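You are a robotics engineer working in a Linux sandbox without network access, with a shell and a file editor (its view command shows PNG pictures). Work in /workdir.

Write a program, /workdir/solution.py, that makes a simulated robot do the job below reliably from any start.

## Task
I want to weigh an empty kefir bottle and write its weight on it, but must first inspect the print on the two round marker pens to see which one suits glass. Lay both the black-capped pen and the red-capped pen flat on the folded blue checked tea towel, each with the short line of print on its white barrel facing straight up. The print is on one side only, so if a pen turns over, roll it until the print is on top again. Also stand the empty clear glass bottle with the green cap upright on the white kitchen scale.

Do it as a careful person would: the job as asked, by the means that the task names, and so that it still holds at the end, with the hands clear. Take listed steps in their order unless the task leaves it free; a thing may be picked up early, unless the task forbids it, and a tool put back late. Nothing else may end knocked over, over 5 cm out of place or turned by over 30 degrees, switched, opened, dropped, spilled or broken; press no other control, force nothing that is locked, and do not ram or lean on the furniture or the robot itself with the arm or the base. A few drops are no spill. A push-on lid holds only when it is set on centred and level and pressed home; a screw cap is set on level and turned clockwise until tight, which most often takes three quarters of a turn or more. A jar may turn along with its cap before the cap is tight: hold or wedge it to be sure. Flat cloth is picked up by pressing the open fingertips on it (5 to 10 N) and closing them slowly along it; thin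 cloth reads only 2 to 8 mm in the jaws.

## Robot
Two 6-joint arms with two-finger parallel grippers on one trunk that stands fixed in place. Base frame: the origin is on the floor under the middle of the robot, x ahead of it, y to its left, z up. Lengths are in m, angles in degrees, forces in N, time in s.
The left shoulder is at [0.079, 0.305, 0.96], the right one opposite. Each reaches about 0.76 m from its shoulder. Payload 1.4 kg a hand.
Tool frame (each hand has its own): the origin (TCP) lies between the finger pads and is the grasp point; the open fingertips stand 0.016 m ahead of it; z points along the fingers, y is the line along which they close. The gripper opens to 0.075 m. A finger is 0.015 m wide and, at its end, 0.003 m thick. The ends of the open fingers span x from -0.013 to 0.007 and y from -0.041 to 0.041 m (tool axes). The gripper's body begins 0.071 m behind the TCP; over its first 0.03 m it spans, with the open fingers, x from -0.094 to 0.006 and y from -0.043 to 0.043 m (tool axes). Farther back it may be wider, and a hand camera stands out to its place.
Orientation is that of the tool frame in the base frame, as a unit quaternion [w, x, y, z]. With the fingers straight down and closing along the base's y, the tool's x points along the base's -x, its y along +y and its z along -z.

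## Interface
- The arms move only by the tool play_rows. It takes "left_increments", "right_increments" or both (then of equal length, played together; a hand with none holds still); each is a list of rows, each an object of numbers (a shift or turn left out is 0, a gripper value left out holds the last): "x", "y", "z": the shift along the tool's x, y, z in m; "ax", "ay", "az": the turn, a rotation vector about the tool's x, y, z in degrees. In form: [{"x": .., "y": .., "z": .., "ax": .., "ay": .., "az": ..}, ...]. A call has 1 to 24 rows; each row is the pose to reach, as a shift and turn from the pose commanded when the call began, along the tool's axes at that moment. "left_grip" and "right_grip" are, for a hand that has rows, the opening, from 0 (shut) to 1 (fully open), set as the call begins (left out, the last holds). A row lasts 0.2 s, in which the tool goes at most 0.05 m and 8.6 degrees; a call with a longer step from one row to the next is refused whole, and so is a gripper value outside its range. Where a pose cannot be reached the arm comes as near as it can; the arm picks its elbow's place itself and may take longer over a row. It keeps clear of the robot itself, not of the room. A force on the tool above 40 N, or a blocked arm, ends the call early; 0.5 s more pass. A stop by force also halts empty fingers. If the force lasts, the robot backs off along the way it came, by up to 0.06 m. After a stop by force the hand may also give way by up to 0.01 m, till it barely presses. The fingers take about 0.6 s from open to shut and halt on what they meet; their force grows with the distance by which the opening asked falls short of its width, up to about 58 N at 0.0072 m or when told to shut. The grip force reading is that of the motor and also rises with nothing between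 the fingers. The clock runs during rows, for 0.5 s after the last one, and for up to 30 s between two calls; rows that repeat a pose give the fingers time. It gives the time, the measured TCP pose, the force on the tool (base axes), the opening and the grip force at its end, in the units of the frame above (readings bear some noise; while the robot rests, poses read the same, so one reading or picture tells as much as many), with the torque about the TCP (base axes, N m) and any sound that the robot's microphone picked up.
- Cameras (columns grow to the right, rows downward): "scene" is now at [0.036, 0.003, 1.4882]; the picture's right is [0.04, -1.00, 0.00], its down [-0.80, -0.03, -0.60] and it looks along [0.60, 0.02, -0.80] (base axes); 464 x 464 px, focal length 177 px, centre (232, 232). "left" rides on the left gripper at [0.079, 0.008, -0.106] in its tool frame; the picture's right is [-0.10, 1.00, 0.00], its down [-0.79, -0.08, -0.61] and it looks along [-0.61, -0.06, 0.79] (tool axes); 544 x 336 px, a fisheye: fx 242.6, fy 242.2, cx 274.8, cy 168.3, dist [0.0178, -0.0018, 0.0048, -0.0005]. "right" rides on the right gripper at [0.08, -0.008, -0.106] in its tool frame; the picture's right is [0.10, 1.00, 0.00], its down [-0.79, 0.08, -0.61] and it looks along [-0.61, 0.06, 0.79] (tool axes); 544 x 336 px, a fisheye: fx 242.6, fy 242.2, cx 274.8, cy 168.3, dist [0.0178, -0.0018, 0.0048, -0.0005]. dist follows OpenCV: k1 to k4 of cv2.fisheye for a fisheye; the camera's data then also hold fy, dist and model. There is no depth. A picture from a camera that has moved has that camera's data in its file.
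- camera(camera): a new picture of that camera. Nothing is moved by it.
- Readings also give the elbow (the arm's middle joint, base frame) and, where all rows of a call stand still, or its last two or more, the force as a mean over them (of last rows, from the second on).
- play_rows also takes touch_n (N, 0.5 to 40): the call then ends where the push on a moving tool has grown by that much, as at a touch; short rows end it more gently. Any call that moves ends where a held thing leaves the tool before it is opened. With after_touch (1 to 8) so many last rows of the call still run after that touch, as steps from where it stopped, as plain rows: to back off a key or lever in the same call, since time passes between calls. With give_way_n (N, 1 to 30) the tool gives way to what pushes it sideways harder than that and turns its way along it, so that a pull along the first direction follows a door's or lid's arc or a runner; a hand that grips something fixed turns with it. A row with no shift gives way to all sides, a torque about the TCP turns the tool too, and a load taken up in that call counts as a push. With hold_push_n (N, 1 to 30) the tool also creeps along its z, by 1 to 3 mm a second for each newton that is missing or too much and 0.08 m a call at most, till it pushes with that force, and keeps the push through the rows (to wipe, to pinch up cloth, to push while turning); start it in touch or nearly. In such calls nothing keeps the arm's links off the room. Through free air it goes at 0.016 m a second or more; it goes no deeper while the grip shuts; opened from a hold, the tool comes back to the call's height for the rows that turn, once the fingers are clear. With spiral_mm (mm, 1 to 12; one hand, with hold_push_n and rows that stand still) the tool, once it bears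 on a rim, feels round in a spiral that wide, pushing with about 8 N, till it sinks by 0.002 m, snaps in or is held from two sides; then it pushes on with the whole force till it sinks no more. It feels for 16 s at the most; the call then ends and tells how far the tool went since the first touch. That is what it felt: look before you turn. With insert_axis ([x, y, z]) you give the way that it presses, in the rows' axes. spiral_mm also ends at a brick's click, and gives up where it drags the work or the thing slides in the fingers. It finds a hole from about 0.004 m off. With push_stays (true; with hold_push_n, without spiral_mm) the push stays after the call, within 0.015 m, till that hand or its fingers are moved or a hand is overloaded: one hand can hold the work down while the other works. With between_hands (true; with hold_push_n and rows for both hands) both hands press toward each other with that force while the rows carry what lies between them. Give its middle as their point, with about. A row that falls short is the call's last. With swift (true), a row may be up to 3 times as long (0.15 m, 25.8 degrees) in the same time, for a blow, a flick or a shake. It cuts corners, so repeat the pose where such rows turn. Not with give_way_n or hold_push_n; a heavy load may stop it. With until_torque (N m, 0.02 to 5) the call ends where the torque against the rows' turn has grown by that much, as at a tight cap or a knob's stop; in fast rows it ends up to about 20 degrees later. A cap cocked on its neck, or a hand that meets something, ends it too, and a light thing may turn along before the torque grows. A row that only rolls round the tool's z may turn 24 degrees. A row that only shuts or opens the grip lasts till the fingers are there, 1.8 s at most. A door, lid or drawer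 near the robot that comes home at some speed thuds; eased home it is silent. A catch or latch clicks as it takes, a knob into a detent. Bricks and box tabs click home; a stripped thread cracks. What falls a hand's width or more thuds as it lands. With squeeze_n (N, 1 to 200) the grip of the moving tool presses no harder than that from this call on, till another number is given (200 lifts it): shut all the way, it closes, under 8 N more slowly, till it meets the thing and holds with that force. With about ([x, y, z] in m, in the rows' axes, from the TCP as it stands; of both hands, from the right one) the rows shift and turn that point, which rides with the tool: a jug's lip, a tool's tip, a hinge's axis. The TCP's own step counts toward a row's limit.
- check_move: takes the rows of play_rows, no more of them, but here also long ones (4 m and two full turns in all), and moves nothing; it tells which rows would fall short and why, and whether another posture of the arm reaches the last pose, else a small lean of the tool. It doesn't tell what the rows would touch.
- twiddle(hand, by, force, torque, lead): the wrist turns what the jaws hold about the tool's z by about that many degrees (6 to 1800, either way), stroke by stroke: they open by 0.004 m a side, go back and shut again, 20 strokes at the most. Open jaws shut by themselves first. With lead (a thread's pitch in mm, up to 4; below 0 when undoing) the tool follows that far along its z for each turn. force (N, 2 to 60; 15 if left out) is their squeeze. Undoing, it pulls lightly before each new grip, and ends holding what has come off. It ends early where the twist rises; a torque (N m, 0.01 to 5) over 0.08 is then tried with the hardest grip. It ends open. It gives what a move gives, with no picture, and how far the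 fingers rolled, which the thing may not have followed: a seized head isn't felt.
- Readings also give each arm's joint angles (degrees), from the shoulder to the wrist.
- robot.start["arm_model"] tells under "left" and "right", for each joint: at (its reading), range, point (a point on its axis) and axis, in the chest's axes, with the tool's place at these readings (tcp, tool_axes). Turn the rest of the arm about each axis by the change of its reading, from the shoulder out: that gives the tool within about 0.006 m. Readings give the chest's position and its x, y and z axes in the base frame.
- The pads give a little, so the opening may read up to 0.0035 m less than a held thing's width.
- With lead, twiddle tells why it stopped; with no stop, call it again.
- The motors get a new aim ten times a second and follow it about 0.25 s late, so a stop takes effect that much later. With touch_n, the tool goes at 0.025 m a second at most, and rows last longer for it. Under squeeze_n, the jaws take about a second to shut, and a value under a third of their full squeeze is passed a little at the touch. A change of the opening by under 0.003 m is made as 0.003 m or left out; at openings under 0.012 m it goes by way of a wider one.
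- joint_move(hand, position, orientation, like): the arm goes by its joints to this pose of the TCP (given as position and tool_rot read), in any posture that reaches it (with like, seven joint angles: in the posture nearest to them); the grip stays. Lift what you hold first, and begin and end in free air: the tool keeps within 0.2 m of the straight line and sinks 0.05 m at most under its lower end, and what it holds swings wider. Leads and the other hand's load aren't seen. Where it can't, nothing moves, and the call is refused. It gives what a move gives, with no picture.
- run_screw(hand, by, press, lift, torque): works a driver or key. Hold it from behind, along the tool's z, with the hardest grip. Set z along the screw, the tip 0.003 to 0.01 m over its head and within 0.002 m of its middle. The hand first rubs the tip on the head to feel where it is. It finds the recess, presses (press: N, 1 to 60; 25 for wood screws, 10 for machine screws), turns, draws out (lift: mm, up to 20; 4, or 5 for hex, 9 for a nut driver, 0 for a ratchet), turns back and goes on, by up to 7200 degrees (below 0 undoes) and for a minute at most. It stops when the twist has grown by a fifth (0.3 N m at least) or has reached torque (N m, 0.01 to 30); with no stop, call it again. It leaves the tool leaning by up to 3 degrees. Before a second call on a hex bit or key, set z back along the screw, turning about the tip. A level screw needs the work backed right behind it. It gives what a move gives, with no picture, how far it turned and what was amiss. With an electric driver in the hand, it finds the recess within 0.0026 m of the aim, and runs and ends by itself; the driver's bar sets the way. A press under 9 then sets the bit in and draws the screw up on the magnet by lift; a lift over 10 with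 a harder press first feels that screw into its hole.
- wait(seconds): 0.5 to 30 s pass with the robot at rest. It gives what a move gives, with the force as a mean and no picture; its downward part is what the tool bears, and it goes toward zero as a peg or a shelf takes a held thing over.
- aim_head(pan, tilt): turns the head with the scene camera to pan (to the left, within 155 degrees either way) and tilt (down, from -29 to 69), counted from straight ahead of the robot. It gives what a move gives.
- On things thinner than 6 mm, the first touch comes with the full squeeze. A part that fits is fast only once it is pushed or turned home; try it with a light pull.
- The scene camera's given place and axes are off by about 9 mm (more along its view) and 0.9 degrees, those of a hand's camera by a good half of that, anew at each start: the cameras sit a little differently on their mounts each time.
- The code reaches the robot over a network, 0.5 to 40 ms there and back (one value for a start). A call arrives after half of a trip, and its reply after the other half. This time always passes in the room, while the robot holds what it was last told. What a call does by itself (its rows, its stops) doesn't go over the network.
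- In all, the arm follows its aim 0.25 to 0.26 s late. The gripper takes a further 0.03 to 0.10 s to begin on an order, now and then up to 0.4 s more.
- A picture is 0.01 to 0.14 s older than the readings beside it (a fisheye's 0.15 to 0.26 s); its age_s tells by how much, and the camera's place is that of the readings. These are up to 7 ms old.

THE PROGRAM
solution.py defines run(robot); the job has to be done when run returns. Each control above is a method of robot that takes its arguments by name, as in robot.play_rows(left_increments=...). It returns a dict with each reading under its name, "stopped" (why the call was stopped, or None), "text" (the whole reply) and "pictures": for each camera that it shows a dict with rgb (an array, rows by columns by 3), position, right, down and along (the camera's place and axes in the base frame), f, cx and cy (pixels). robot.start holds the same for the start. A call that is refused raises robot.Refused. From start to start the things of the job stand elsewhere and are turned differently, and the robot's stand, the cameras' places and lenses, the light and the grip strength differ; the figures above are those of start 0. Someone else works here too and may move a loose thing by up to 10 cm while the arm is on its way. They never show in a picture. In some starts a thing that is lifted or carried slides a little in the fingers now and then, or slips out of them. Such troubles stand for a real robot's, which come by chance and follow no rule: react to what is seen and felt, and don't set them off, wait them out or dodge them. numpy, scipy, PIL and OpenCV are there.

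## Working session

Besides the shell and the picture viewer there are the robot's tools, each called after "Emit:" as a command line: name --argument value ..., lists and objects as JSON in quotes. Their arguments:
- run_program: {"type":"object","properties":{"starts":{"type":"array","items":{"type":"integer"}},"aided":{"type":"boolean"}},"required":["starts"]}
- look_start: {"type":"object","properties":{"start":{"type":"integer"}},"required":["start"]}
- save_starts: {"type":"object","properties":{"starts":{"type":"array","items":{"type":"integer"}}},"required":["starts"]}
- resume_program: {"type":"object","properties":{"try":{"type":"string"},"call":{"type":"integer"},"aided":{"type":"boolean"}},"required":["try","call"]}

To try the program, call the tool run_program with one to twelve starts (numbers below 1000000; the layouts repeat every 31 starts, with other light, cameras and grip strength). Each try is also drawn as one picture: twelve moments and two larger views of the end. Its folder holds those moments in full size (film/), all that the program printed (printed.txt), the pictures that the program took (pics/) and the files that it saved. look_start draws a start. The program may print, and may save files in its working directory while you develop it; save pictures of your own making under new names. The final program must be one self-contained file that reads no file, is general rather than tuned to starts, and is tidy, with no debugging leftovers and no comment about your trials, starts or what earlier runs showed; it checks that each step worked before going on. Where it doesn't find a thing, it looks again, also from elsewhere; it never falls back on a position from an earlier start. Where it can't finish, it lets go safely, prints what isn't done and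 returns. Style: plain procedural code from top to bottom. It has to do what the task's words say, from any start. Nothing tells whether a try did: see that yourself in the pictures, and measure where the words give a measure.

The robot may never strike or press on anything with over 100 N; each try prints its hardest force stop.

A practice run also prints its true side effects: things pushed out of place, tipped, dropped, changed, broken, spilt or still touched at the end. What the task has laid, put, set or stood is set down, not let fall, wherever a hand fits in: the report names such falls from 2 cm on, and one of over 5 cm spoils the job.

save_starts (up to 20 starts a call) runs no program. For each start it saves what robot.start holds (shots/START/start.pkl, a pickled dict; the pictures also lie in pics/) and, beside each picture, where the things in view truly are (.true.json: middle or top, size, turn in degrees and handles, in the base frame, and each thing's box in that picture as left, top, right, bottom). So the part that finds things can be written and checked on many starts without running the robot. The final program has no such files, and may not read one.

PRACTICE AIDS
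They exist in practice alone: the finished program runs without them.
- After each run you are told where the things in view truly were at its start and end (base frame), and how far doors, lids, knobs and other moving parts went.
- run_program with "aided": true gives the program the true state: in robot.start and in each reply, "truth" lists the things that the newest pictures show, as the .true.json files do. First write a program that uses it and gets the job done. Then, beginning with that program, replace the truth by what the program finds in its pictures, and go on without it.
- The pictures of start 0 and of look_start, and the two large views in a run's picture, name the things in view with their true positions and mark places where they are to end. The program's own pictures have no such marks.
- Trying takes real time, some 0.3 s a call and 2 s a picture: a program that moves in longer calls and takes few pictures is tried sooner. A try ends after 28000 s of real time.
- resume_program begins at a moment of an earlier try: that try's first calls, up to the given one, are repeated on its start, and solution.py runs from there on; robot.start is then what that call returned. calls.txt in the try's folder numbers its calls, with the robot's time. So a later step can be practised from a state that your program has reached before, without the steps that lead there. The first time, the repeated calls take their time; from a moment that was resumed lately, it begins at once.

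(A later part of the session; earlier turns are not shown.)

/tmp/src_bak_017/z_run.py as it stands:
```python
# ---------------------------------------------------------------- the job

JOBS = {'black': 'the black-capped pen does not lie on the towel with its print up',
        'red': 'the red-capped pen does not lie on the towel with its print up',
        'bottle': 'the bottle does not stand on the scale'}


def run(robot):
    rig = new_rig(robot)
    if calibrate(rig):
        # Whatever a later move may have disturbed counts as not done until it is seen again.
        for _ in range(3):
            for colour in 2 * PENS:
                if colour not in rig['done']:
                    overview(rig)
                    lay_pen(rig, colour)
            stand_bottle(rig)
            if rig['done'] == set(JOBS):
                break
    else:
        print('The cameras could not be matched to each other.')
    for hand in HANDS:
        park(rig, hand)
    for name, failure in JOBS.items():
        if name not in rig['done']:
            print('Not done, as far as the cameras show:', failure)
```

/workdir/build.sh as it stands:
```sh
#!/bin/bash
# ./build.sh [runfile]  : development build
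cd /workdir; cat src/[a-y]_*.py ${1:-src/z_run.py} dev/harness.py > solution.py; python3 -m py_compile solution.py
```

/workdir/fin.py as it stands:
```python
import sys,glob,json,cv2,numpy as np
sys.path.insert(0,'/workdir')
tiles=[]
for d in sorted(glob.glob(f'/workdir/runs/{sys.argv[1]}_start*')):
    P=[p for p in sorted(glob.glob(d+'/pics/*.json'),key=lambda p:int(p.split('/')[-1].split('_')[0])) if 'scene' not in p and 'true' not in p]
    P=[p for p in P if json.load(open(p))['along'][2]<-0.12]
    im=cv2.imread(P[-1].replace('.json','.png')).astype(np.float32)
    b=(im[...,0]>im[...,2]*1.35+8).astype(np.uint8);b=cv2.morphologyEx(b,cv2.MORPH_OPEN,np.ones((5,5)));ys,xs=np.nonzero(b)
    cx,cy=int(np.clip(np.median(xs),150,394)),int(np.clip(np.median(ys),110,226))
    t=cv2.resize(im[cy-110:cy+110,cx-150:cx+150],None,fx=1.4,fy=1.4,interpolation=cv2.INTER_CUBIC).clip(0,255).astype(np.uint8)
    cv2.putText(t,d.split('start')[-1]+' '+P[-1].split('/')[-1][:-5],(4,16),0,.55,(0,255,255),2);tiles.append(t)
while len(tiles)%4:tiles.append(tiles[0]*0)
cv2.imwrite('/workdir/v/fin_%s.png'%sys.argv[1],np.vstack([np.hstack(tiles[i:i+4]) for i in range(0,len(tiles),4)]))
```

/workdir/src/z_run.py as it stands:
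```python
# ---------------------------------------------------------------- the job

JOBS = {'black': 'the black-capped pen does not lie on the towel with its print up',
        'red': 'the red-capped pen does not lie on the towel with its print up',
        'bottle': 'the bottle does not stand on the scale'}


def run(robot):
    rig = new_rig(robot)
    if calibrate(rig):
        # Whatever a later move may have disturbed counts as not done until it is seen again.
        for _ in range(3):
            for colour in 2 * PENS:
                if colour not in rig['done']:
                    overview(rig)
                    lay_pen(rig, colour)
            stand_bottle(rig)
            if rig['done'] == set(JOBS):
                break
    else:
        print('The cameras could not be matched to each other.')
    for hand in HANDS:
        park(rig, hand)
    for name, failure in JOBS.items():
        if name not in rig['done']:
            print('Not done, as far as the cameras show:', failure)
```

View /workdir/v/fin_018.png

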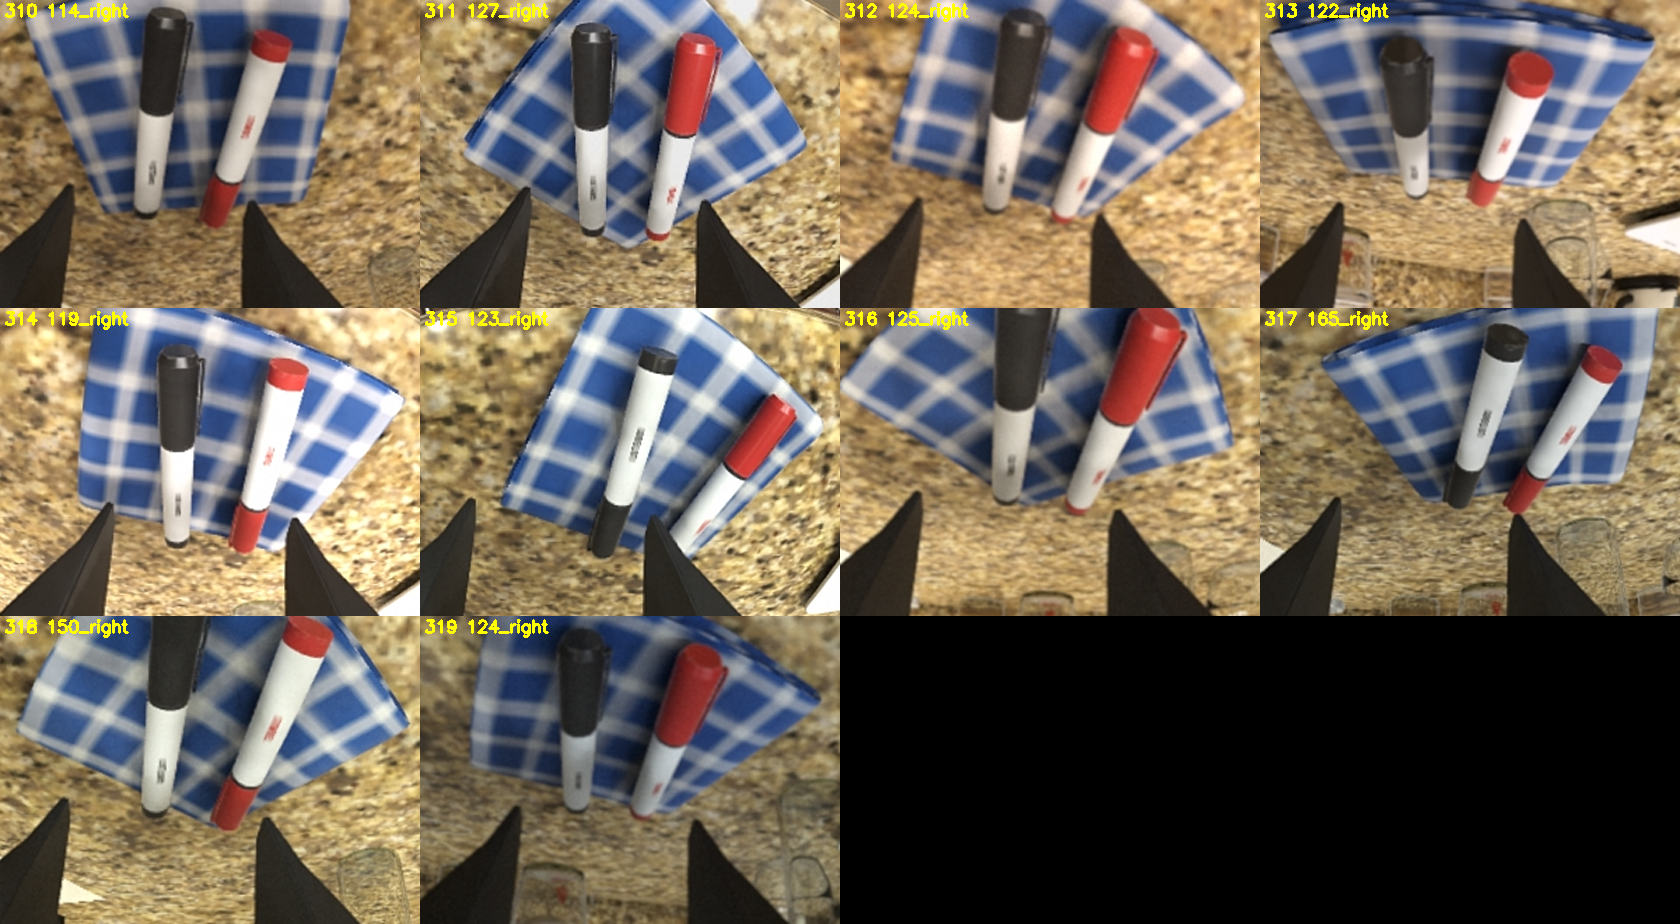

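Emit:
run_program --starts '[320,321,322,323,324,325,326,327,328,329,330]'

```text
start 320: the program ran to its end; ended at 304 s after 177 calls; force stops 0; side effects: none; picture: runs/019_start320/film.png
truly, at the start (base frame, m): marker pen middle [0.606, -0.311, 0.919], turned -13.0 degrees; folded tea towel middle [0.571, -0.095, 0.918], turned -158.0 degrees; marker pen middle [0.456, 0.095, 0.919], turned 167.0 degrees; glass bottle middle [0.725, 0.004, 1.023], turned -98.0 degrees; kitchen scale pan top [0.588, 0.22, 0.928], turned -90.0 degrees; kitchen scale tare button middle [0.484, 0.165, 0.929], slid to -0.0 (shut 0.0, open 0.002); kitchen scale middle [0.57, 0.22, 0.919], turned -90.0 degrees; top left unit drawer middle [0.627, 0.45, 0.786], slid to 0.0 (shut 0.0, open 0.475); right middle cupboard door middle [0.429, -0.449, 0.515], turned to 0.0 degrees (shut 0.0, open 108.0); second left unit drawer middle [0.627, 0.45, 0.641], slid to 0.0 (shut 0.0, open 0.475)
truly, at the end (base frame, m): marker pen middle [0.574, -0.121, 0.936], turned -1.0 degrees; folded tea towel middle [0.573, -0.095, 0.918], turned -159.0 degrees; marker pen middle [0.572, -0.074, 0.936], turned 179.0 degrees; glass bottle middle [0.594, 0.219, 1.041], turned -85.0 degrees; kitchen scale pan top [0.588, 0.22, 0.928], turned -90.0 degrees; wooden spoon middle [0.47, -0.85, 0.918], turned -90.0 degrees; kitchen scale middle [0.57, 0.22, 0.919], turned -90.0 degrees
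truly, parts that move: kitchen scale tare button slides from 0 (shut) to 2 (open) mm: -0 at the start, -0 to -0 on the way, -0 at the end; top left unit drawer slides from 0 (shut) to 475 (open) mm: 0 at the start, 0 to 0 on the way, 0 at the end; right middle cupboard door turns from 0 (shut) to 108 (open) degrees: 0 at the start, 0 to 0 on the way, 0 at the end; second left unit drawer slides from 0 (shut) to 475 (open) mm: 0 at the start, 0 to 0 on the way, 0 at the end; left middle cupboard door turns from 0 (shut) to 108 (open) degrees: 0 at the start, 0 to 0 on the way, 0 at the end; dial turns from 0 (shut) to 355 (open) degrees: 0 at the start, 0 to 0 on the way, 0 at the end; kettle switch turns from 0 (shut) to 14 (open) degrees: 0 at the start, 0 to 0 on the way, 0 at the end

start 321: the program ran to its end; ended at 254 s after 143 calls; force stops 0; side effects: none; picture: runs/019_start321/film.png
truly, at the start (base frame, m): marker pen middle [0.551, -0.369, 0.919], turned 144.0 degrees; folded tea towel middle [0.527, -0.168, 0.918], turned -66.0 degrees; marker pen middle [0.576, 0.006, 0.919], turned -17.0 degrees; glass bottle middle [0.712, -0.111, 1.023], turned -11.0 degrees; kitchen scale pan top [0.588, 0.17, 0.928], turned -90.0 degrees; kitchen scale tare button middle [0.484, 0.115, 0.929], slid to -0.0 (shut 0.0, open 0.002); kitchen scale middle [0.57, 0.17, 0.919], turned -90.0 degrees; top left unit drawer middle [0.627, 0.4, 0.786], slid to 0.0 (shut 0.0, open 0.475); wooden spoon middle [0.47, -0.9, 0.918], turned -90.0 degrees; right middle cupboard door middle [0.429, -0.499, 0.515], turned to 0.0 degrees (shut 0.0, open 108.0); second left unit drawer middle [0.627, 0.4, 0.641], slid to 0.0 (shut 0.0, open 0.475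)
truly, at the end (base frame, m): marker pen middle [0.517, -0.186, 0.936], turned 156.0 degrees; folded tea towel middle [0.527, -0.168, 0.918], turned -66.0 degrees; marker pen middle [0.538, -0.151, 0.936], turned -24.0 degrees; glass bottle middle [0.584, 0.171, 1.041], turned 14.0 degrees; kitchen scale pan top [0.588, 0.17, 0.928], turned -90.0 degrees
truly, parts that move: kitchen scale tare button slides from 0 (shut) to 2 (open) mm: -0 at the start, -0 to -0 on the way, -0 at the end; top left unit drawer slides from 0 (shut) to 475 (open) mm: 0 at the start, 0 to 0 on the way, 0 at the end; right middle cupboard door turns from 0 (shut) to 108 (open) degrees: 0 at the start, 0 to 0 on the way, 0 at the end; second left unit drawer slides from 0 (shut) to 475 (open) mm: 0 at the start, 0 to 0 on the way, 0 at the end; left middle cupboard door turns from 0 (shut) to 108 (open) degrees: 0 at the start, 0 to 0 on the way, 0 at the end; dial turns from 0 (shut) to 355 (open) degrees: 0 at the start, 0 to 0 on the way, 0 at the end; kettle switch turns from 0 (shut) to 14 (open) degrees: 0 at the start, 0 to 0 on the way, 0 at the end

start 322: the program ran to its end; ended at 666 s after 442 calls; force stops 0; side effects: none; picture: runs/019_start322/film.png
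truly, at the start (base frame, m): marker pen middle [0.489, -0.26, 0.919], turned -13.0 degrees; folded tea towel middle [0.471, -0.043, 0.918], turned -80.0 degrees; marker pen middle [0.487, 0.1, 0.919], turned -167.0 degrees; glass bottle middle [0.693, 0.008, 1.023], turned -159.0 degrees; kitchen scale pan top [0.538, 0.27, 0.928], turned -90.0 degrees; kitchen scale tare button middle [0.434, 0.215, 0.929], slid to -0.0 (shut 0.0, open 0.002); kitchen scale middle [0.52, 0.27, 0.919], turned -90.0 degrees; top left unit drawer middle [0.577, 0.5, 0.786], slid to 0.0 (shut 0.0, open 0.475); wooden spoon middle [0.42, -0.8, 0.918], turned -90.0 degrees; small glass bowl middle [0.73, 0.22, 0.939], turned -90.0 degrees
truly, at the end (base frame, m): marker pen middle [0.47, -0.07, 0.936], turned -12.0 degrees; folded tea towel middle [0.476, -0.045, 0.918], turned -79.0 degrees; marker pen middle [0.477, -0.021, 0.936], turned 168.0 degrees; glass bottle middle [0.546, 0.266, 1.041], turned -140.0 degrees; kitchen scale pan top [0.538, 0.27, 0.928], turned -90.0 degrees; wooden spoon middle [0.42, -0.8, 0.918], turned -90.0 degrees; kitchen scale middle [0.52, 0.27, 0.919], turned -90.0 degrees; green bottle cap middle [0.546, 0.266, 1.149], turned -140.0 degrees; top left unit drawer middle [0.577, 0.5, 0.786], slid to 0.0 (shut 0.0, open 0.475); dial middle [0.66, 0.59, 0.958], turned to 0.0 degrees (shut 0.0, open 355.0); kitchen timer middle [0.66, 0.59, 0.927], turned -80.0 degrees
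truly, parts that move: kitchen scale tare button slides from 0 (shut) to 2 (open) mm: -0 at the start, -0 to -0 on the way, -0 at the end; top left unit drawer slides from 0 (shut) to 475 (open) mm: 0 at the start, 0 to 0 on the way, 0 at the end; dial turns from 0 (shut) to 355 (open) degrees: 0 at the start, 0 to 0 on the way, 0 at the end; right middle cupboard door turns from 0 (shut) to 108 (open) degrees: 0 at the start, 0 to 0 on the way, 0 at the end; left middle cupboard door turns from 0 (shut) to 108 (open) degrees: 0 at the start, 0 to 0 on the way, 0 at the end; kettle switch turns from 0 (shut) to 14 (open) degrees: 0 at the start, 0 to 0 on the way, 0 at the end

start 323: the program ran to its end; ended at 256 s after 151 calls; force stops 0; side effects: none; picture: runs/019_start323/film.png
truly, at the start (base frame, m): marker pen middle [0.516, -0.353, 0.919], turned -6.0 degrees; folded tea towel middle [0.485, -0.117, 0.918], turned -83.0 degrees; marker pen middle [0.489, 0.05, 0.919], turned -166.0 degrees; glass bottle middle [0.661, 0.033, 1.023], turned 138.0 degrees; kitchen scale pan top [0.538, 0.22, 0.928], turned -90.0 degrees; kitchen scale tare button middle [0.434, 0.165, 0.929], slid to -0.0 (shut 0.0, open 0.002); kitchen scale middle [0.52, 0.22, 0.919], turned -90.0 degrees; top left unit drawer middle [0.577, 0.45, 0.786], slid to 0.0 (shut 0.0, open 0.475); dial middle [0.66, 0.54, 0.958], turned to 0.0 degrees (shut 0.0, open 355.0); kitchen timer middle [0.66, 0.54, 0.927], turned -80.0 degrees
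truly, at the end (base frame, m): marker pen middle [0.494, -0.143, 0.936], turned 12.0 degrees; folded tea towel middle [0.485, -0.116, 0.918], turned -83.0 degrees; marker pen middle [0.48, -0.091, 0.936], turned -167.0 degrees; glass bottle middle [0.55, 0.221, 1.041], turned 156.0 degrees; kitchen scale pan top [0.538, 0.22, 0.928], turned -90.0 degrees; dial middle [0.66, 0.54, 0.958], turned to 0.0 degrees (shut 0.0, open 355.0); top left unit drawer middle [0.577, 0.45, 0.786], slid to 0.0 (shut 0.0, open 0.475); kitchen timer middle [0.66, 0.54, 0.927], turned -80.0 degrees; kitchen scale middle [0.52, 0.22, 0.919], turned -90.0 degrees; wooden spoon middle [0.42, -0.85, 0.918], turned -90.0 degrees; green bottle cap middle [0.55, 0.221, 1.149], turned 156.0 degrees
truly, parts that move: kitchen scale tare button slides from 0 (shut) to 2 (open) mm: -0 at the start, -0 to -0 on the way, -0 at the end; top left unit drawer slides from 0 (shut) to 475 (open) mm: 0 at the start, 0 to 0 on the way, 0 at the end; dial turns from 0 (shut) to 355 (open) degrees: 0 at the start, 0 to 0 on the way, 0 at the end; right middle cupboard door turns from 0 (shut) to 108 (open) degrees: 0 at the start, 0 to 0 on the way, 0 at the end; left middle cupboard door turns from 0 (shut) to 108 (open) degrees: 0 at the start, 0 to 0 on the way, 0 at the end; kettle switch turns from 0 (shut) to 14 (open) degrees: 0 at the start, 0 to 0 on the way, 0 at the end

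start 324: the program ran to its end; ended at 253 s after 146 calls; force stops 0; side effects: none; picture: runs/019_start324/film.png
truly, at the start (base frame, m): marker pen middle [0.489, -0.383, 0.919], turned 134.0 degrees; folded tea towel middle [0.476, -0.167, 0.918], turned -64.0 degrees; marker pen middle [0.528, 0.016, 0.919], turned 162.0 degrees; glass bottle middle [0.662, -0.038, 1.023], turned -20.0 degrees; kitchen scale pan top [0.538, 0.17, 0.928], turned -90.0 degrees; kitchen scale tare button middle [0.434, 0.115, 0.929], slid to -0.0 (shut 0.0, open 0.002); top left unit drawer middle [0.577, 0.4, 0.786], slid to 0.0 (shut 0.0, open 0.475); kitchen scale middle [0.52, 0.17, 0.919], turned -90.0 degrees; second left unit drawer middle [0.577, 0.4, 0.641], slid to 0.0 (shut 0.0, open 0.475); kitchen timer middle [0.66, 0.49, 0.927], turned -80.0 degrees; dial middle [0.66, 0.49, 0.958], turned to 0.0 degrees (shut 0.0, open 355.0); right middle cupboard door middle [0.379, -0.499, 0.515], turned to 0.0 degrees (shut 0.0, open 108.0)
truly, at the end (base frame, m): marker pen middle [0.466, -0.184, 0.936], turned 157.0 degrees; folded tea towel middle [0.476, -0.167, 0.918], turned -64.0 degrees; marker pen middle [0.485, -0.144, 0.936], turned 156.0 degrees; glass bottle middle [0.55, 0.171, 1.041], turned -6.0 degrees; kitchen scale pan top [0.538, 0.17, 0.928], turned -90.0 degrees; dial middle [0.66, 0.49, 0.958], turned to 0.0 degrees (shut 0.0, open 355.0); kitchen timer middle [0.66, 0.49, 0.927], turned -80.0 degrees; top left unit drawer middle [0.577, 0.4, 0.786], slid to 0.0 (shut 0.0, open 0.475)
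truly, parts that move: kitchen scale tare button slides from 0 (shut) to 2 (open) mm: -0 at the start, -0 to -0 on the way, -0 at the end; top left unit drawer slides from 0 (shut) to 475 (open) mm: 0 at the start, 0 to 0 on the way, 0 at the end; second left unit drawer slides from 0 (shut) to 475 (open) mm: 0 at the start, 0 to 0 on the way, 0 at the end; dial turns from 0 (shut) to 355 (open) degrees: 0 at the start, 0 to 0 on the way, 0 at the end; right middle cupboard door turns from 0 (shut) to 108 (open) degrees: 0 at the start, 0 to 0 on the way, 0 at the end; left middle cupboard door turns from 0 (shut) to 108 (open) degrees: 0 at the start, 0 to 0 on the way, 0 at the end

start 325: the program ran to its end; ended at 260 s after 143 calls; force stops 0; side effects: none; picture: runs/019_start325/film.png
truly, at the start (base frame, m): marker pen middle [0.491, -0.297, 0.919], turned 27.0 degrees; folded tea towel middle [0.423, -0.089, 0.918], turned -39.0 degrees; marker pen middle [0.55, 0.075, 0.919], turned 12.0 degrees; glass bottle middle [0.679, -0.016, 1.023], turned 95.0 degrees; kitchen scale pan top [0.538, 0.22, 0.928], turned -90.0 degrees; kitchen scale tare button middle [0.434, 0.165, 0.929], slid to -0.0 (shut 0.0, open 0.002); kitchen scale middle [0.52, 0.22, 0.919], turned -90.0 degrees; top left unit drawer middle [0.577, 0.45, 0.786], slid to 0.0 (shut 0.0, open 0.475); second left unit drawer middle [0.577, 0.45, 0.641], slid to 0.0 (shut 0.0, open 0.475); right middle cupboard door middle [0.379, -0.449, 0.515], turned to 0.0 degrees (shut 0.0, open 108.0); kitchen timer middle [0.66, 0.54, 0.927], turned -80.0 degrees; dial middle [0.66, 0.54, 0.958], turned to 0.0 degrees (shut 0.0, open 355.0); muslin jar cover middle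 [0.73, -0.44, 0.91], its own corners [[0.635, -0.378, 0.91], [0.668, -0.535, 0.91], [0.825, -0.502, 0.91], [0.792, -0.345, 0.91]], 100% lying open
truly, at the end (base frame, m): marker pen middle [0.424, -0.112, 0.936], turned 0.0 degrees; folded tea towel middle [0.423, -0.089, 0.918], turned -39.0 degrees; marker pen middle [0.425, -0.067, 0.936], turned 1.0 degrees; glass bottle middle [0.533, 0.219, 1.041], turned 110.0 degrees; wooden spoon middle [0.42, -0.85, 0.918], turned -90.0 degrees; green bottle cap middle [0.533, 0.219, 1.149], turned 110.0 degrees; dial middle [0.66, 0.54, 0.958], turned to 0.0 degrees (shut 0.0, open 355.0); kitchen scale middle [0.52, 0.22, 0.919], turned -90.0 degrees; top left unit drawer middle [0.577, 0.45, 0.786], slid to 0.0 (shut 0.0, open 0.475); kitchen timer middle [0.66, 0.54, 0.927], turned -80.0 degrees
truly, parts that move: kitchen scale tare button slides from 0 (shut) to 2 (open) mm: -0 at the start, -0 to -0 on the way, -0 at the end; top left unit drawer slides from 0 (shut) to 475 (open) mm: 0 at the start, 0 to 0 on the way, 0 at the end; second left unit drawer slides from 0 (shut) to 475 (open) mm: 0 at the start, 0 to 0 on the way, 0 at the end; right middle cupboard door turns from 0 (shut) to 108 (open) degrees: 0 at the start, 0 to 0 on the way, 0 at the end; dial turns from 0 (shut) to 355 (open) degrees: 0 at the start, 0 to 0 on the way, 0 at the end; left middle cupboard door turns from 0 (shut) to 108 (open) degrees: 0 at the start, 0 to 0 on the way, 0 at the end

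start 326: the program ran to its end; ended at 343 s after 199 calls; force stops 0; side effects: none; picture: runs/019_start326/film.png
truly, at the start (base frame, m): marker pen middle [0.552, -0.337, 0.919], turned -117.0 degrees; folded tea towel middle [0.575, -0.141, 0.918], turned -152.0 degrees; marker pen middle [0.564, 0.128, 0.919], turned 9.0 degrees; glass bottle middle [0.727, 0.102, 1.023], turned 61.0 degrees; kitchen scale pan top [0.588, 0.27, 0.928], turned -90.0 degrees; kitchen scale tare button middle [0.484, 0.215, 0.929], slid to -0.0 (shut 0.0, open 0.002); kitchen scale middle [0.57, 0.27, 0.919], turned -90.0 degrees; top left unit drawer middle [0.627, 0.5, 0.786], slid to 0.0 (shut 0.0, open 0.475); right middle cupboard door middle [0.429, -0.399, 0.515], turned to 0.0 degrees (shut 0.0, open 108.0); second left unit drawer middle [0.627, 0.5, 0.641], slid to 0.0 (shut 0.0, open 0.475)
truly, at the end (base frame, m): marker pen middle [0.558, -0.127, 0.936], turned -132.0 degrees; folded tea towel middle [0.577, -0.14, 0.918], turned -152.0 degrees; marker pen middle [0.6, -0.167, 0.936], turned 36.0 degrees; glass bottle middle [0.598, 0.269, 1.041], turned 75.0 degrees; kitchen scale pan top [0.588, 0.27, 0.928], turned -90.0 degrees; wooden spoon middle [0.47, -0.8, 0.918], turned -90.0 degrees; kitchen scale middle [0.57, 0.27, 0.919], turned -90.0 degrees; green bottle cap middle [0.598, 0.269, 1.149], turned 75.0 degrees
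truly, parts that move: kitchen scale tare button slides from 0 (shut) to 2 (open) mm: -0 at the start, -0 to -0 on the way, -0 at the end; top left unit drawer slides from 0 (shut) to 475 (open) mm: 0 at the start, 0 to 0 on the way, 0 at the end; right middle cupboard door turns from 0 (shut) to 108 (open) degrees: 0 at the start, 0 to 0 on the way, 0 at the end; second left unit drawer slides from 0 (shut) to 475 (open) mm: 0 at the start, 0 to 0 on the way, 0 at the end; left middle cupboard door turns from 0 (shut) to 108 (open) degrees: 0 at the start, 0 to 0 on the way, 0 at the end; dial turns from 0 (shut) to 355 (open) degrees: 0 at the start, 0 to 0 on the way, 0 at the end

start 327: the program ran to its end; ended at 265 s after 146 calls; force stops 0; side effects: none; picture: runs/019_start327/film.png
truly, at the start (base frame, m): marker pen middle [0.468, -0.34, 0.919], turned -50.0 degrees; folded tea towel middle [0.446, -0.103, 0.918], turned -111.0 degrees; marker pen middle [0.535, 0.092, 0.919], turned -169.0 degrees; glass bottle middle [0.726, 0.058, 1.023], turned -27.0 degrees; kitchen scale pan top [0.538, 0.22, 0.928], turned -90.0 degrees; kitchen scale tare button middle [0.434, 0.165, 0.929], slid to -0.0 (shut 0.0, open 0.002); kitchen scale middle [0.52, 0.22, 0.919], turned -90.0 degrees; top left unit drawer middle [0.577, 0.45, 0.786], slid to 0.0 (shut 0.0, open 0.475); dial middle [0.66, 0.54, 0.958], turned to 0.0 degrees (shut 0.0, open 355.0); kitchen timer middle [0.66, 0.54, 0.927], turned -80.0 degrees
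truly, at the end (base frame, m): marker pen middle [0.438, -0.128, 0.936], turned -24.0 degrees; folded tea towel middle [0.446, -0.104, 0.918], turned -111.0 degrees; marker pen middle [0.46, -0.073, 0.936], turned 156.0 degrees; glass bottle middle [0.551, 0.216, 1.041], turned -19.0 degrees; kitchen scale pan top [0.538, 0.22, 0.928], turned -90.0 degrees; wooden spoon middle [0.42, -0.85, 0.918], turned -90.0 degrees; dial middle [0.66, 0.54, 0.958], turned to 0.0 degrees (shut 0.0, open 355.0); top left unit drawer middle [0.577, 0.45, 0.786], slid to 0.0 (shut 0.0, open 0.475); kitchen scale middle [0.52, 0.22, 0.919], turned -90.0 degrees; kitchen timer middle [0.66, 0.54, 0.927], turned -80.0 degrees; green bottle cap middle [0.551, 0.216, 1.149], turned -19.0 degrees
truly, parts that move: kitchen scale tare button slides from 0 (shut) to 2 (open) mm: -0 at the start, -0 to -0 on the way, -0 at the end; top left unit drawer slides from 0 (shut) to 475 (open) mm: 0 at the start, 0 to 0 on the way, 0 at the end; dial turns from 0 (shut) to 355 (open) degrees: 0 at the start, 0 to 0 on the way, 0 at the end; right middle cupboard door turns from 0 (shut) to 108 (open) degrees: 0 at the start, 0 to 0 on the way, 0 at the end; left middle cupboard door turns from 0 (shut) to 108 (open) degrees: 0 at the start, 0 to 0 on the way, 0 at the end

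start 328: the program ran to its end; ended at 258 s after 148 calls; force stops 0; side effects: none; picture: runs/019_start328/film.png
truly, at the start (base frame, m): marker pen middle [0.528, -0.353, 0.919], turned 157.0 degrees; folded tea towel middle [0.601, -0.152, 0.918], turned 111.0 degrees; marker pen middle [0.509, -0.002, 0.919], turned 18.0 degrees; glass bottle middle [0.739, 0.004, 1.023], turned -92.0 degrees; kitchen scale pan top [0.588, 0.17, 0.928], turned -90.0 degrees; kitchen scale tare button middle [0.484, 0.115, 0.929], slid to -0.0 (shut 0.0, open 0.002); kitchen scale middle [0.57, 0.17, 0.919], turned -90.0 degrees; top left unit drawer middle [0.627, 0.4, 0.786], slid to 0.0 (shut 0.0, open 0.475); right middle cupboard door middle [0.429, -0.499, 0.515], turned to 0.0 degrees (shut 0.0, open 108.0); wooden spoon middle [0.47, -0.9, 0.918], turned -90.0 degrees; second left unit drawer middle [0.627, 0.4, 0.641], slid to 0.0 (shut 0.0, open 0.475); kitchen timer middle [0.71, 0.49, 0.927], turned -80.0 degrees
truly, at the end (base frame, m): marker pen middle [0.598, -0.172, 0.936], turned 180.0 degrees; folded tea towel middle [0.602, -0.152, 0.918], turned 110.0 degrees; marker pen middle [0.605, -0.13, 0.936], turned 0.0 degrees; glass bottle middle [0.601, 0.162, 1.041], turned -84.0 degrees; kitchen scale pan top [0.588, 0.17, 0.928], turned -90.0 degrees
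truly, parts that move: kitchen scale tare button slides from 0 (shut) to 2 (open) mm: -0 at the start, -0 to -0 on the way, -0 at the end; top left unit drawer slides from 0 (shut) to 475 (open) mm: 0 at the start, 0 to 0 on the way, 0 at the end; right middle cupboard door turns from 0 (shut) to 108 (open) degrees: 0 at the start, 0 to 0 on the way, 0 at the end; second left unit drawer slides from 0 (shut) to 475 (open) mm: 0 at the start, 0 to 0 on the way, 0 at the end; dial turns from 0 (shut) to 355 (open) degrees: 0 at the start, 0 to 0 on the way, 0 at the end; left middle cupboard door turns from 0 (shut) to 108 (open) degrees: 0 at the start, 0 to 0 on the way, 0 at the end; kettle switch turns from 0 (shut) to 14 (open) degrees: 0 at the start, 0 to 0 on the way, 0 at the end

start 329: the program ran to its end; ended at 255 s after 145 calls; force stops 0; side effects: none; picture: runs/019_start329/film.png
truly, at the start (base frame, m): marker pen middle [0.524, -0.291, 0.919], turned 130.0 degrees; folded tea towel middle [0.442, -0.066, 0.918], turned 143.0 degrees; marker pen middle [0.479, 0.138, 0.919], turned 4.0 degrees; glass bottle middle [0.636, 0.086, 1.023], turned -161.0 degrees; kitchen scale pan top [0.488, 0.27, 0.928], turned -90.0 degrees; kitchen scale tare button middle [0.384, 0.215, 0.929], slid to -0.0 (shut 0.0, open 0.002); kitchen scale middle [0.47, 0.27, 0.919], turned -90.0 degrees; top left unit drawer middle [0.527, 0.5, 0.786], slid to 0.0 (shut 0.0, open 0.475); small glass bowl middle [0.68, 0.22, 0.939], turned -90.0 degrees; wooden spoon middle [0.37, -0.8, 0.918], turned -90.0 degrees; green bottle cap middle [0.636, 0.086, 1.131], turned -161.0 degrees; dial middle [0.61, 0.59, 0.958], turned to 0.0 degrees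 (shut 0.0, open 355.0); kitchen timer middle [0.61, 0.59, 0.927], turned -80.0 degrees
truly, at the end (base frame, m): marker pen middle [0.435, -0.088, 0.936], turned 168.0 degrees; folded tea towel middle [0.442, -0.067, 0.918], turned 143.0 degrees; marker pen middle [0.447, -0.045, 0.936], turned -11.0 degrees; glass bottle middle [0.496, 0.27, 1.041], turned -142.0 degrees; kitchen scale pan top [0.488, 0.27, 0.928], turned -90.0 degrees; kitchen scale middle [0.47, 0.27, 0.919], turned -90.0 degrees; wooden spoon middle [0.37, -0.8, 0.918], turned -90.0 degrees; green bottle cap middle [0.496, 0.27, 1.149], turned -142.0 degrees; dial middle [0.61, 0.59, 0.958], turned to 0.0 degrees (shut 0.0, open 355.0); top left unit drawer middle [0.527, 0.5, 0.786], slid to 0.0 (shut 0.0, open 0.475); kitchen timer middle [0.61, 0.59, 0.927], turned -80.0 degrees
truly, parts that move: kitchen scale tare button slides from 0 (shut) to 2 (open) mm: -0 at the start, -0 to -0 on the way, -0 at the end; top left unit drawer slides from 0 (shut) to 475 (open) mm: 0 at the start, 0 to 0 on the way, 0 at the end; dial turns from 0 (shut) to 355 (open) degrees: 0 at the start, 0 to 0 on the way, 0 at the end; left middle cupboard door turns from 0 (shut) to 108 (open) degrees: 0 at the start, 0 to 0 on the way, 0 at the end

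start 330: the program ran to its end; ended at 310 s after 182 calls; force stops 0; side effects: none; picture: runs/019_start330/film.png
truly, at the start (base frame, m): marker pen middle [0.5, -0.396, 0.919], turned 115.0 degrees; folded tea towel middle [0.488, -0.186, 0.918], turned -119.0 degrees; marker pen middle [0.422, 0.078, 0.919], turned -25.0 degrees; glass bottle middle [0.716, 0.033, 1.023], turned 137.0 degrees; kitchen scale pan top [0.538, 0.22, 0.928], turned -90.0 degrees; kitchen scale tare button middle [0.434, 0.165, 0.929], slid to -0.0 (shut 0.0, open 0.002); kitchen scale middle [0.52, 0.22, 0.919], turned -90.0 degrees; top left unit drawer middle [0.577, 0.45, 0.786], slid to 0.0 (shut 0.0, open 0.475); second left unit drawer middle [0.577, 0.45, 0.641], slid to 0.0 (shut 0.0, open 0.475); right middle cupboard door middle [0.379, -0.449, 0.515], turned to 0.0 degrees (shut 0.0, open 108.0); kitchen timer middle [0.66, 0.54, 0.927], turned -80.0 degrees; dial middle [0.66, 0.54, 0.958], turned to 0.0 degrees (shut 0.0, open 355.0); muslin jar cover middle [0.73, -0.44, 0.91], its own corners [[0.635, -0.378, 0.91], [0.668, -0.535, 0.91], [0.825, -0.502, 0.91], [0.792, -0.345, 0.91]], 100% lying open
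truly, at the end (base frame, m): marker pen middle [0.48, -0.206, 0.936], turned 155.0 degrees; folded tea towel middle [0.489, -0.186, 0.918], turned -119.0 degrees; marker pen middle [0.498, -0.163, 0.936], turned 155.0 degrees; glass bottle middle [0.55, 0.214, 1.041], turned 148.0 degrees; kitchen scale pan top [0.538, 0.22, 0.928], turned -90.0 degrees; dial middle [0.66, 0.54, 0.958], turned to 0.0 degrees (shut 0.0, open 355.0); top left unit drawer middle [0.577, 0.45, 0.786], slid to 0.0 (shut 0.0, open 0.475); kitchen timer middle [0.66, 0.54, 0.927], turned -80.0 degrees; wooden spoon middle [0.42, -0.85, 0.918], turned -90.0 degrees; kitchen scale middle [0.52, 0.22, 0.919], turned -90.0 degrees
truly, parts that move: kitchen scale tare button slides from 0 (shut) to 2 (open) mm: -0 at the start, -0 to -0 on the way, -0 at the end; top left unit drawer slides from 0 (shut) to 475 (open) mm: 0 at the start, 0 to 0 on the way, 0 at the end; second left unit drawer slides from 0 (shut) to 475 (open) mm: 0 at the start, 0 to 0 on the way, 0 at the end; right middle cupboard door turns from 0 (shut) to 108 (open) degrees: 0 at the start, 0 to 0 on the way, 0 at the end; dial turns from 0 (shut) to 355 (open) degrees: 0 at the start, 0 to 0 on the way, 0 at the end; left middle cupboard door turns from 0 (shut) to 108 (open) degrees: 0 at the start, 0 to 0 on the way, 0 at the end
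```

```bash
cd /workdir && cat runs/019_*/printed.txt | head; python3 fin.py 019; cat > seq.py <<'E'
import sys,glob,json,cv2,numpy as np
d='/workdir/runs/'+sys.argv[1];a,b=int(sys.argv[2]),int(sys.argv[3])
P=sorted(glob.glob(d+'/pics/*.png'),key=lambda p:int(p.split('/')[-1].split('_')[0]))
print(' '.join(p.split('/')[-1][:5].replace('_','') for p in P))
P=[p for p in P if 'scene' not in p][a:b];T=[]
for p in P:
    t=cv2.resize(cv2.imread(p)[10:250,150:400],(200,192),interpolation=cv2.INTER_AREA);cv2.putText(t,p.split('/')[-1][:5],(2,14),0,.5,(0,255,255),2);T.append(t)
while len(T)%8:T.append(T[0]*0)
cv2.imwrite('/workdir/v/seq.png',np.vstack([np.hstack(T[i:i+8]) for i in range(0,len(T),8)]))
E
python3 seq.py 019_start322 4 60
```

```text
000s 000l 000r 005s 007s 011l 017r 021s 025r 030r 036r 049r 051s 061r 065s 069l 077r 082r 089l 092l 098l 103l 113l 115s 127l 132l 137l 142l 151l 153s 165l 169l 175l 179l 189l 191s 203l 207l 210l 214l 219l 223l 232l 234s 245l 250l 255l 259l 268l 270s 281l 286l 291l 295l 304l 306s 317l 321l 327l 331l 341l 343s 354l 358l 364l 368l 376l 378s 389l 393l 399l 403l 411l 413s 424l 427s 430r 433s 437l 440l 443l 464s 482s
```

View /workdir/v/fin_019.png

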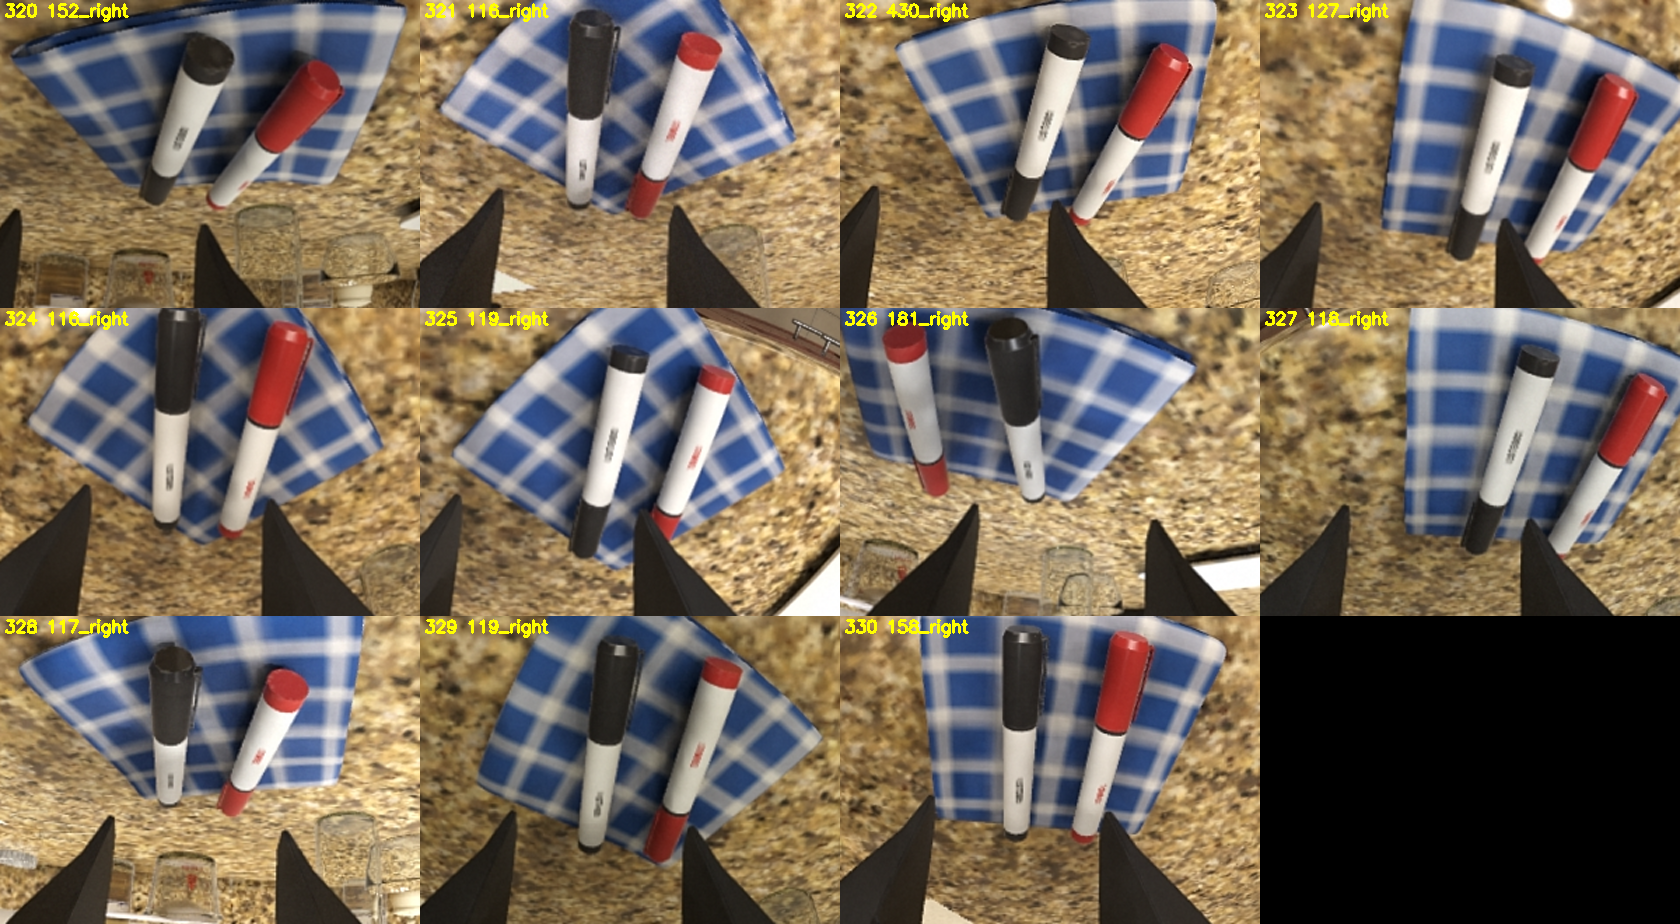

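View /workdir/v/seq.png

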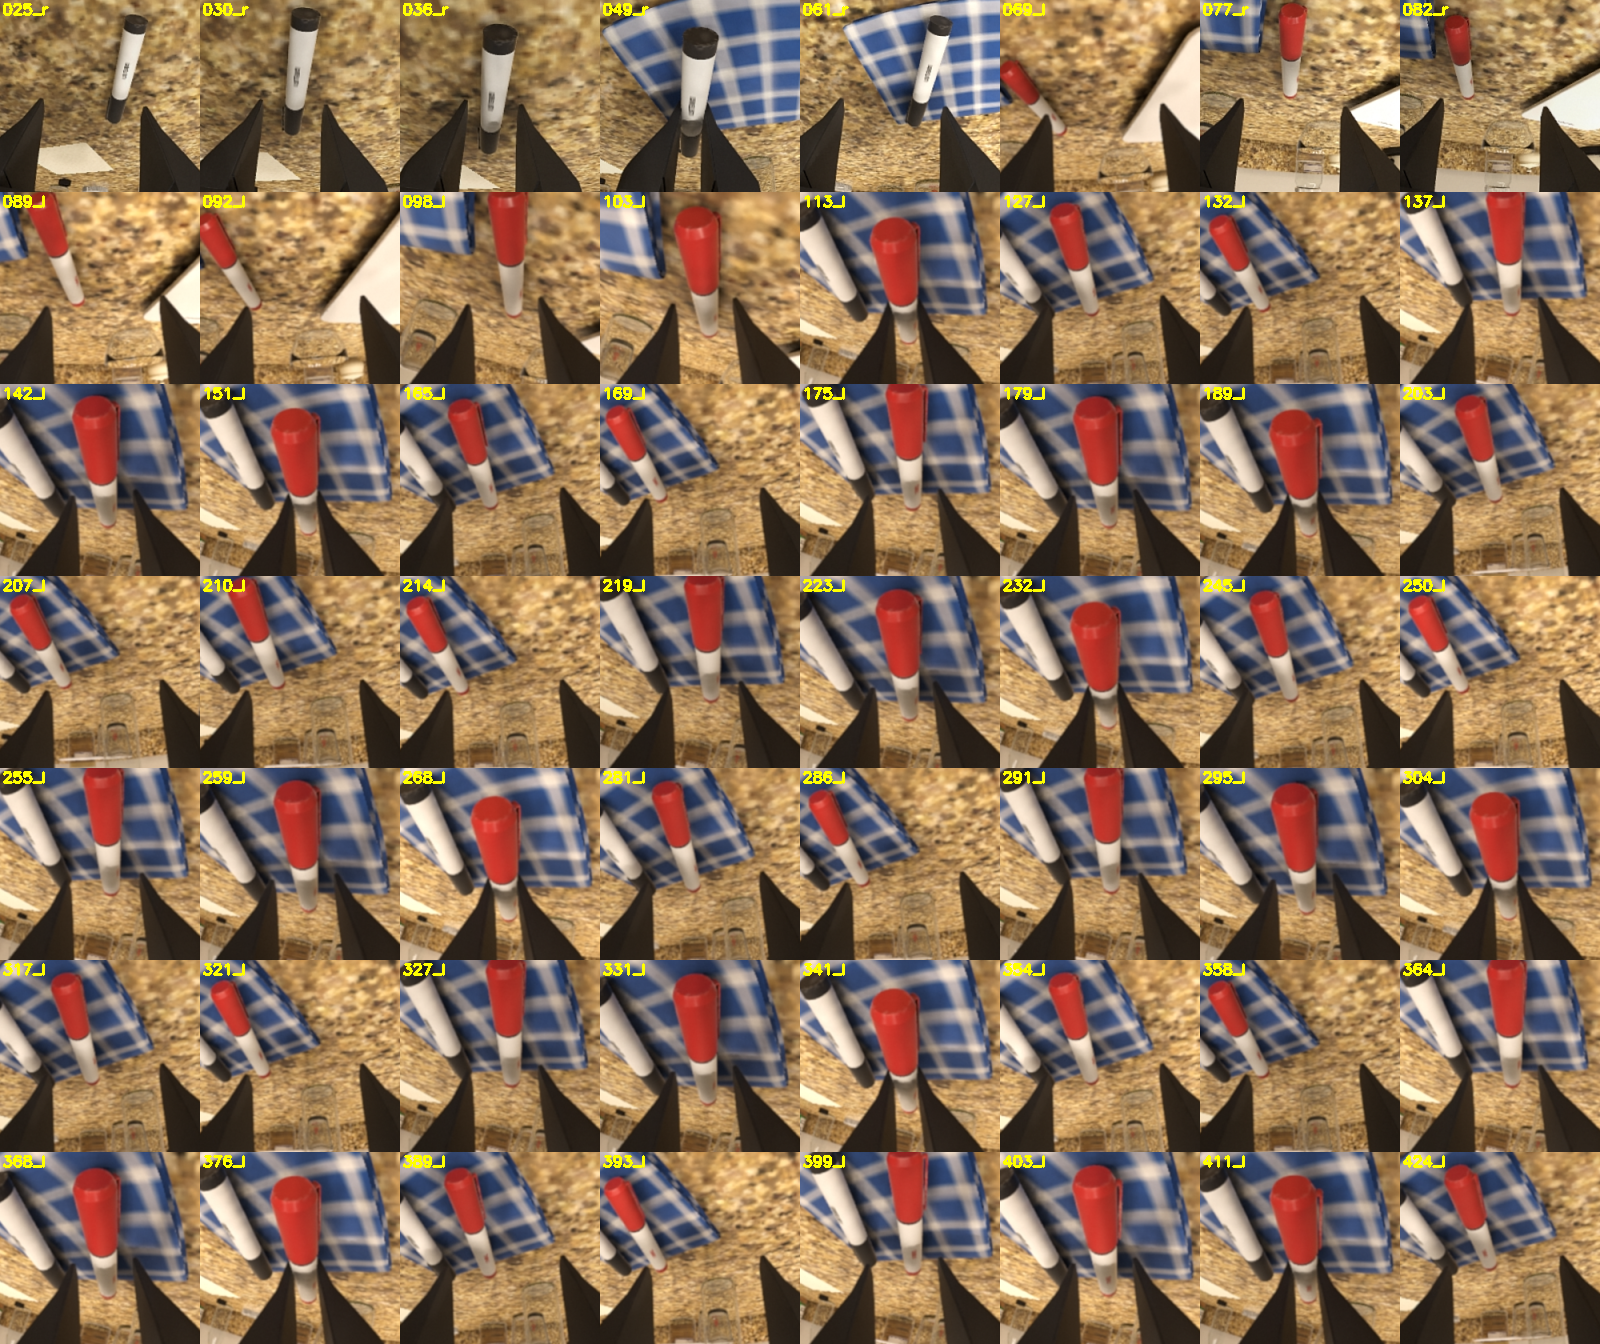

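```bash
cd /workdir && cp solution.py /workdir/dev/final_v1.py && ./build.sh
```

```text
(no output)
```

Emit:
run_program --starts '[322]' --aided true

```text
start 322: the program ran to its end; ended at 254 s after 159 calls; force stops 0; side effects: none; picture: runs/020_start322/film.png
truly, at the start (base frame, m): marker pen middle [0.489, -0.26, 0.919], turned -13.0 degrees; folded tea towel middle [0.471, -0.043, 0.918], turned -80.0 degrees; marker pen middle [0.487, 0.1, 0.919], turned -167.0 degrees; glass bottle middle [0.693, 0.008, 1.023], turned -159.0 degrees; kitchen scale pan top [0.538, 0.27, 0.928], turned -90.0 degrees; kitchen scale tare button middle [0.434, 0.215, 0.929], slid to -0.0 (shut 0.0, open 0.002); kitchen scale middle [0.52, 0.27, 0.919], turned -90.0 degrees; top left unit drawer middle [0.577, 0.5, 0.786], slid to 0.0 (shut 0.0, open 0.475); wooden spoon middle [0.42, -0.8, 0.918], turned -90.0 degrees; small glass bowl middle [0.73, 0.22, 0.939], turned -90.0 degrees
truly, at the end (base frame, m): marker pen middle [0.467, -0.068, 0.936], turned -12.0 degrees; folded tea towel middle [0.471, -0.044, 0.918], turned -80.0 degrees; marker pen middle [0.475, -0.019, 0.936], turned 168.0 degrees; glass bottle middle [0.546, 0.269, 1.041], turned -135.0 degrees; kitchen scale pan top [0.538, 0.27, 0.928], turned -90.0 degrees; wooden spoon middle [0.42, -0.8, 0.918], turned -90.0 degrees; kitchen scale middle [0.52, 0.27, 0.919], turned -90.0 degrees; green bottle cap middle [0.546, 0.269, 1.149], turned -135.0 degrees; top left unit drawer middle [0.577, 0.5, 0.786], slid to 0.0 (shut 0.0, open 0.475); dial middle [0.66, 0.59, 0.958], turned to 0.0 degrees (shut 0.0, open 355.0); kitchen timer middle [0.66, 0.59,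 0.927], turned -80.0 degrees
truly, parts that move: kitchen scale tare button slides from 0 (shut) to 2 (open) mm: -0 at the start, -0 to -0 on the way, -0 at the end; top left unit drawer slides from 0 (shut) to 475 (open) mm: 0 at the start, 0 to 0 on the way, 0 at the end; dial turns from 0 (shut) to 355 (open) degrees: 0 at the start, 0 to 0 on the way, 0 at the end; right middle cupboard door turns from 0 (shut) to 108 (open) degrees: 0 at the start, 0 to 0 on the way, 0 at the end; left middle cupboard door turns from 0 (shut) to 108 (open) degrees: 0 at the start, 0 to 0 on the way, 0 at the end; kettle switch turns from 0 (shut) to 14 (open) degrees: 0 at the start, 0 to 0 on the way, 0 at the end
```

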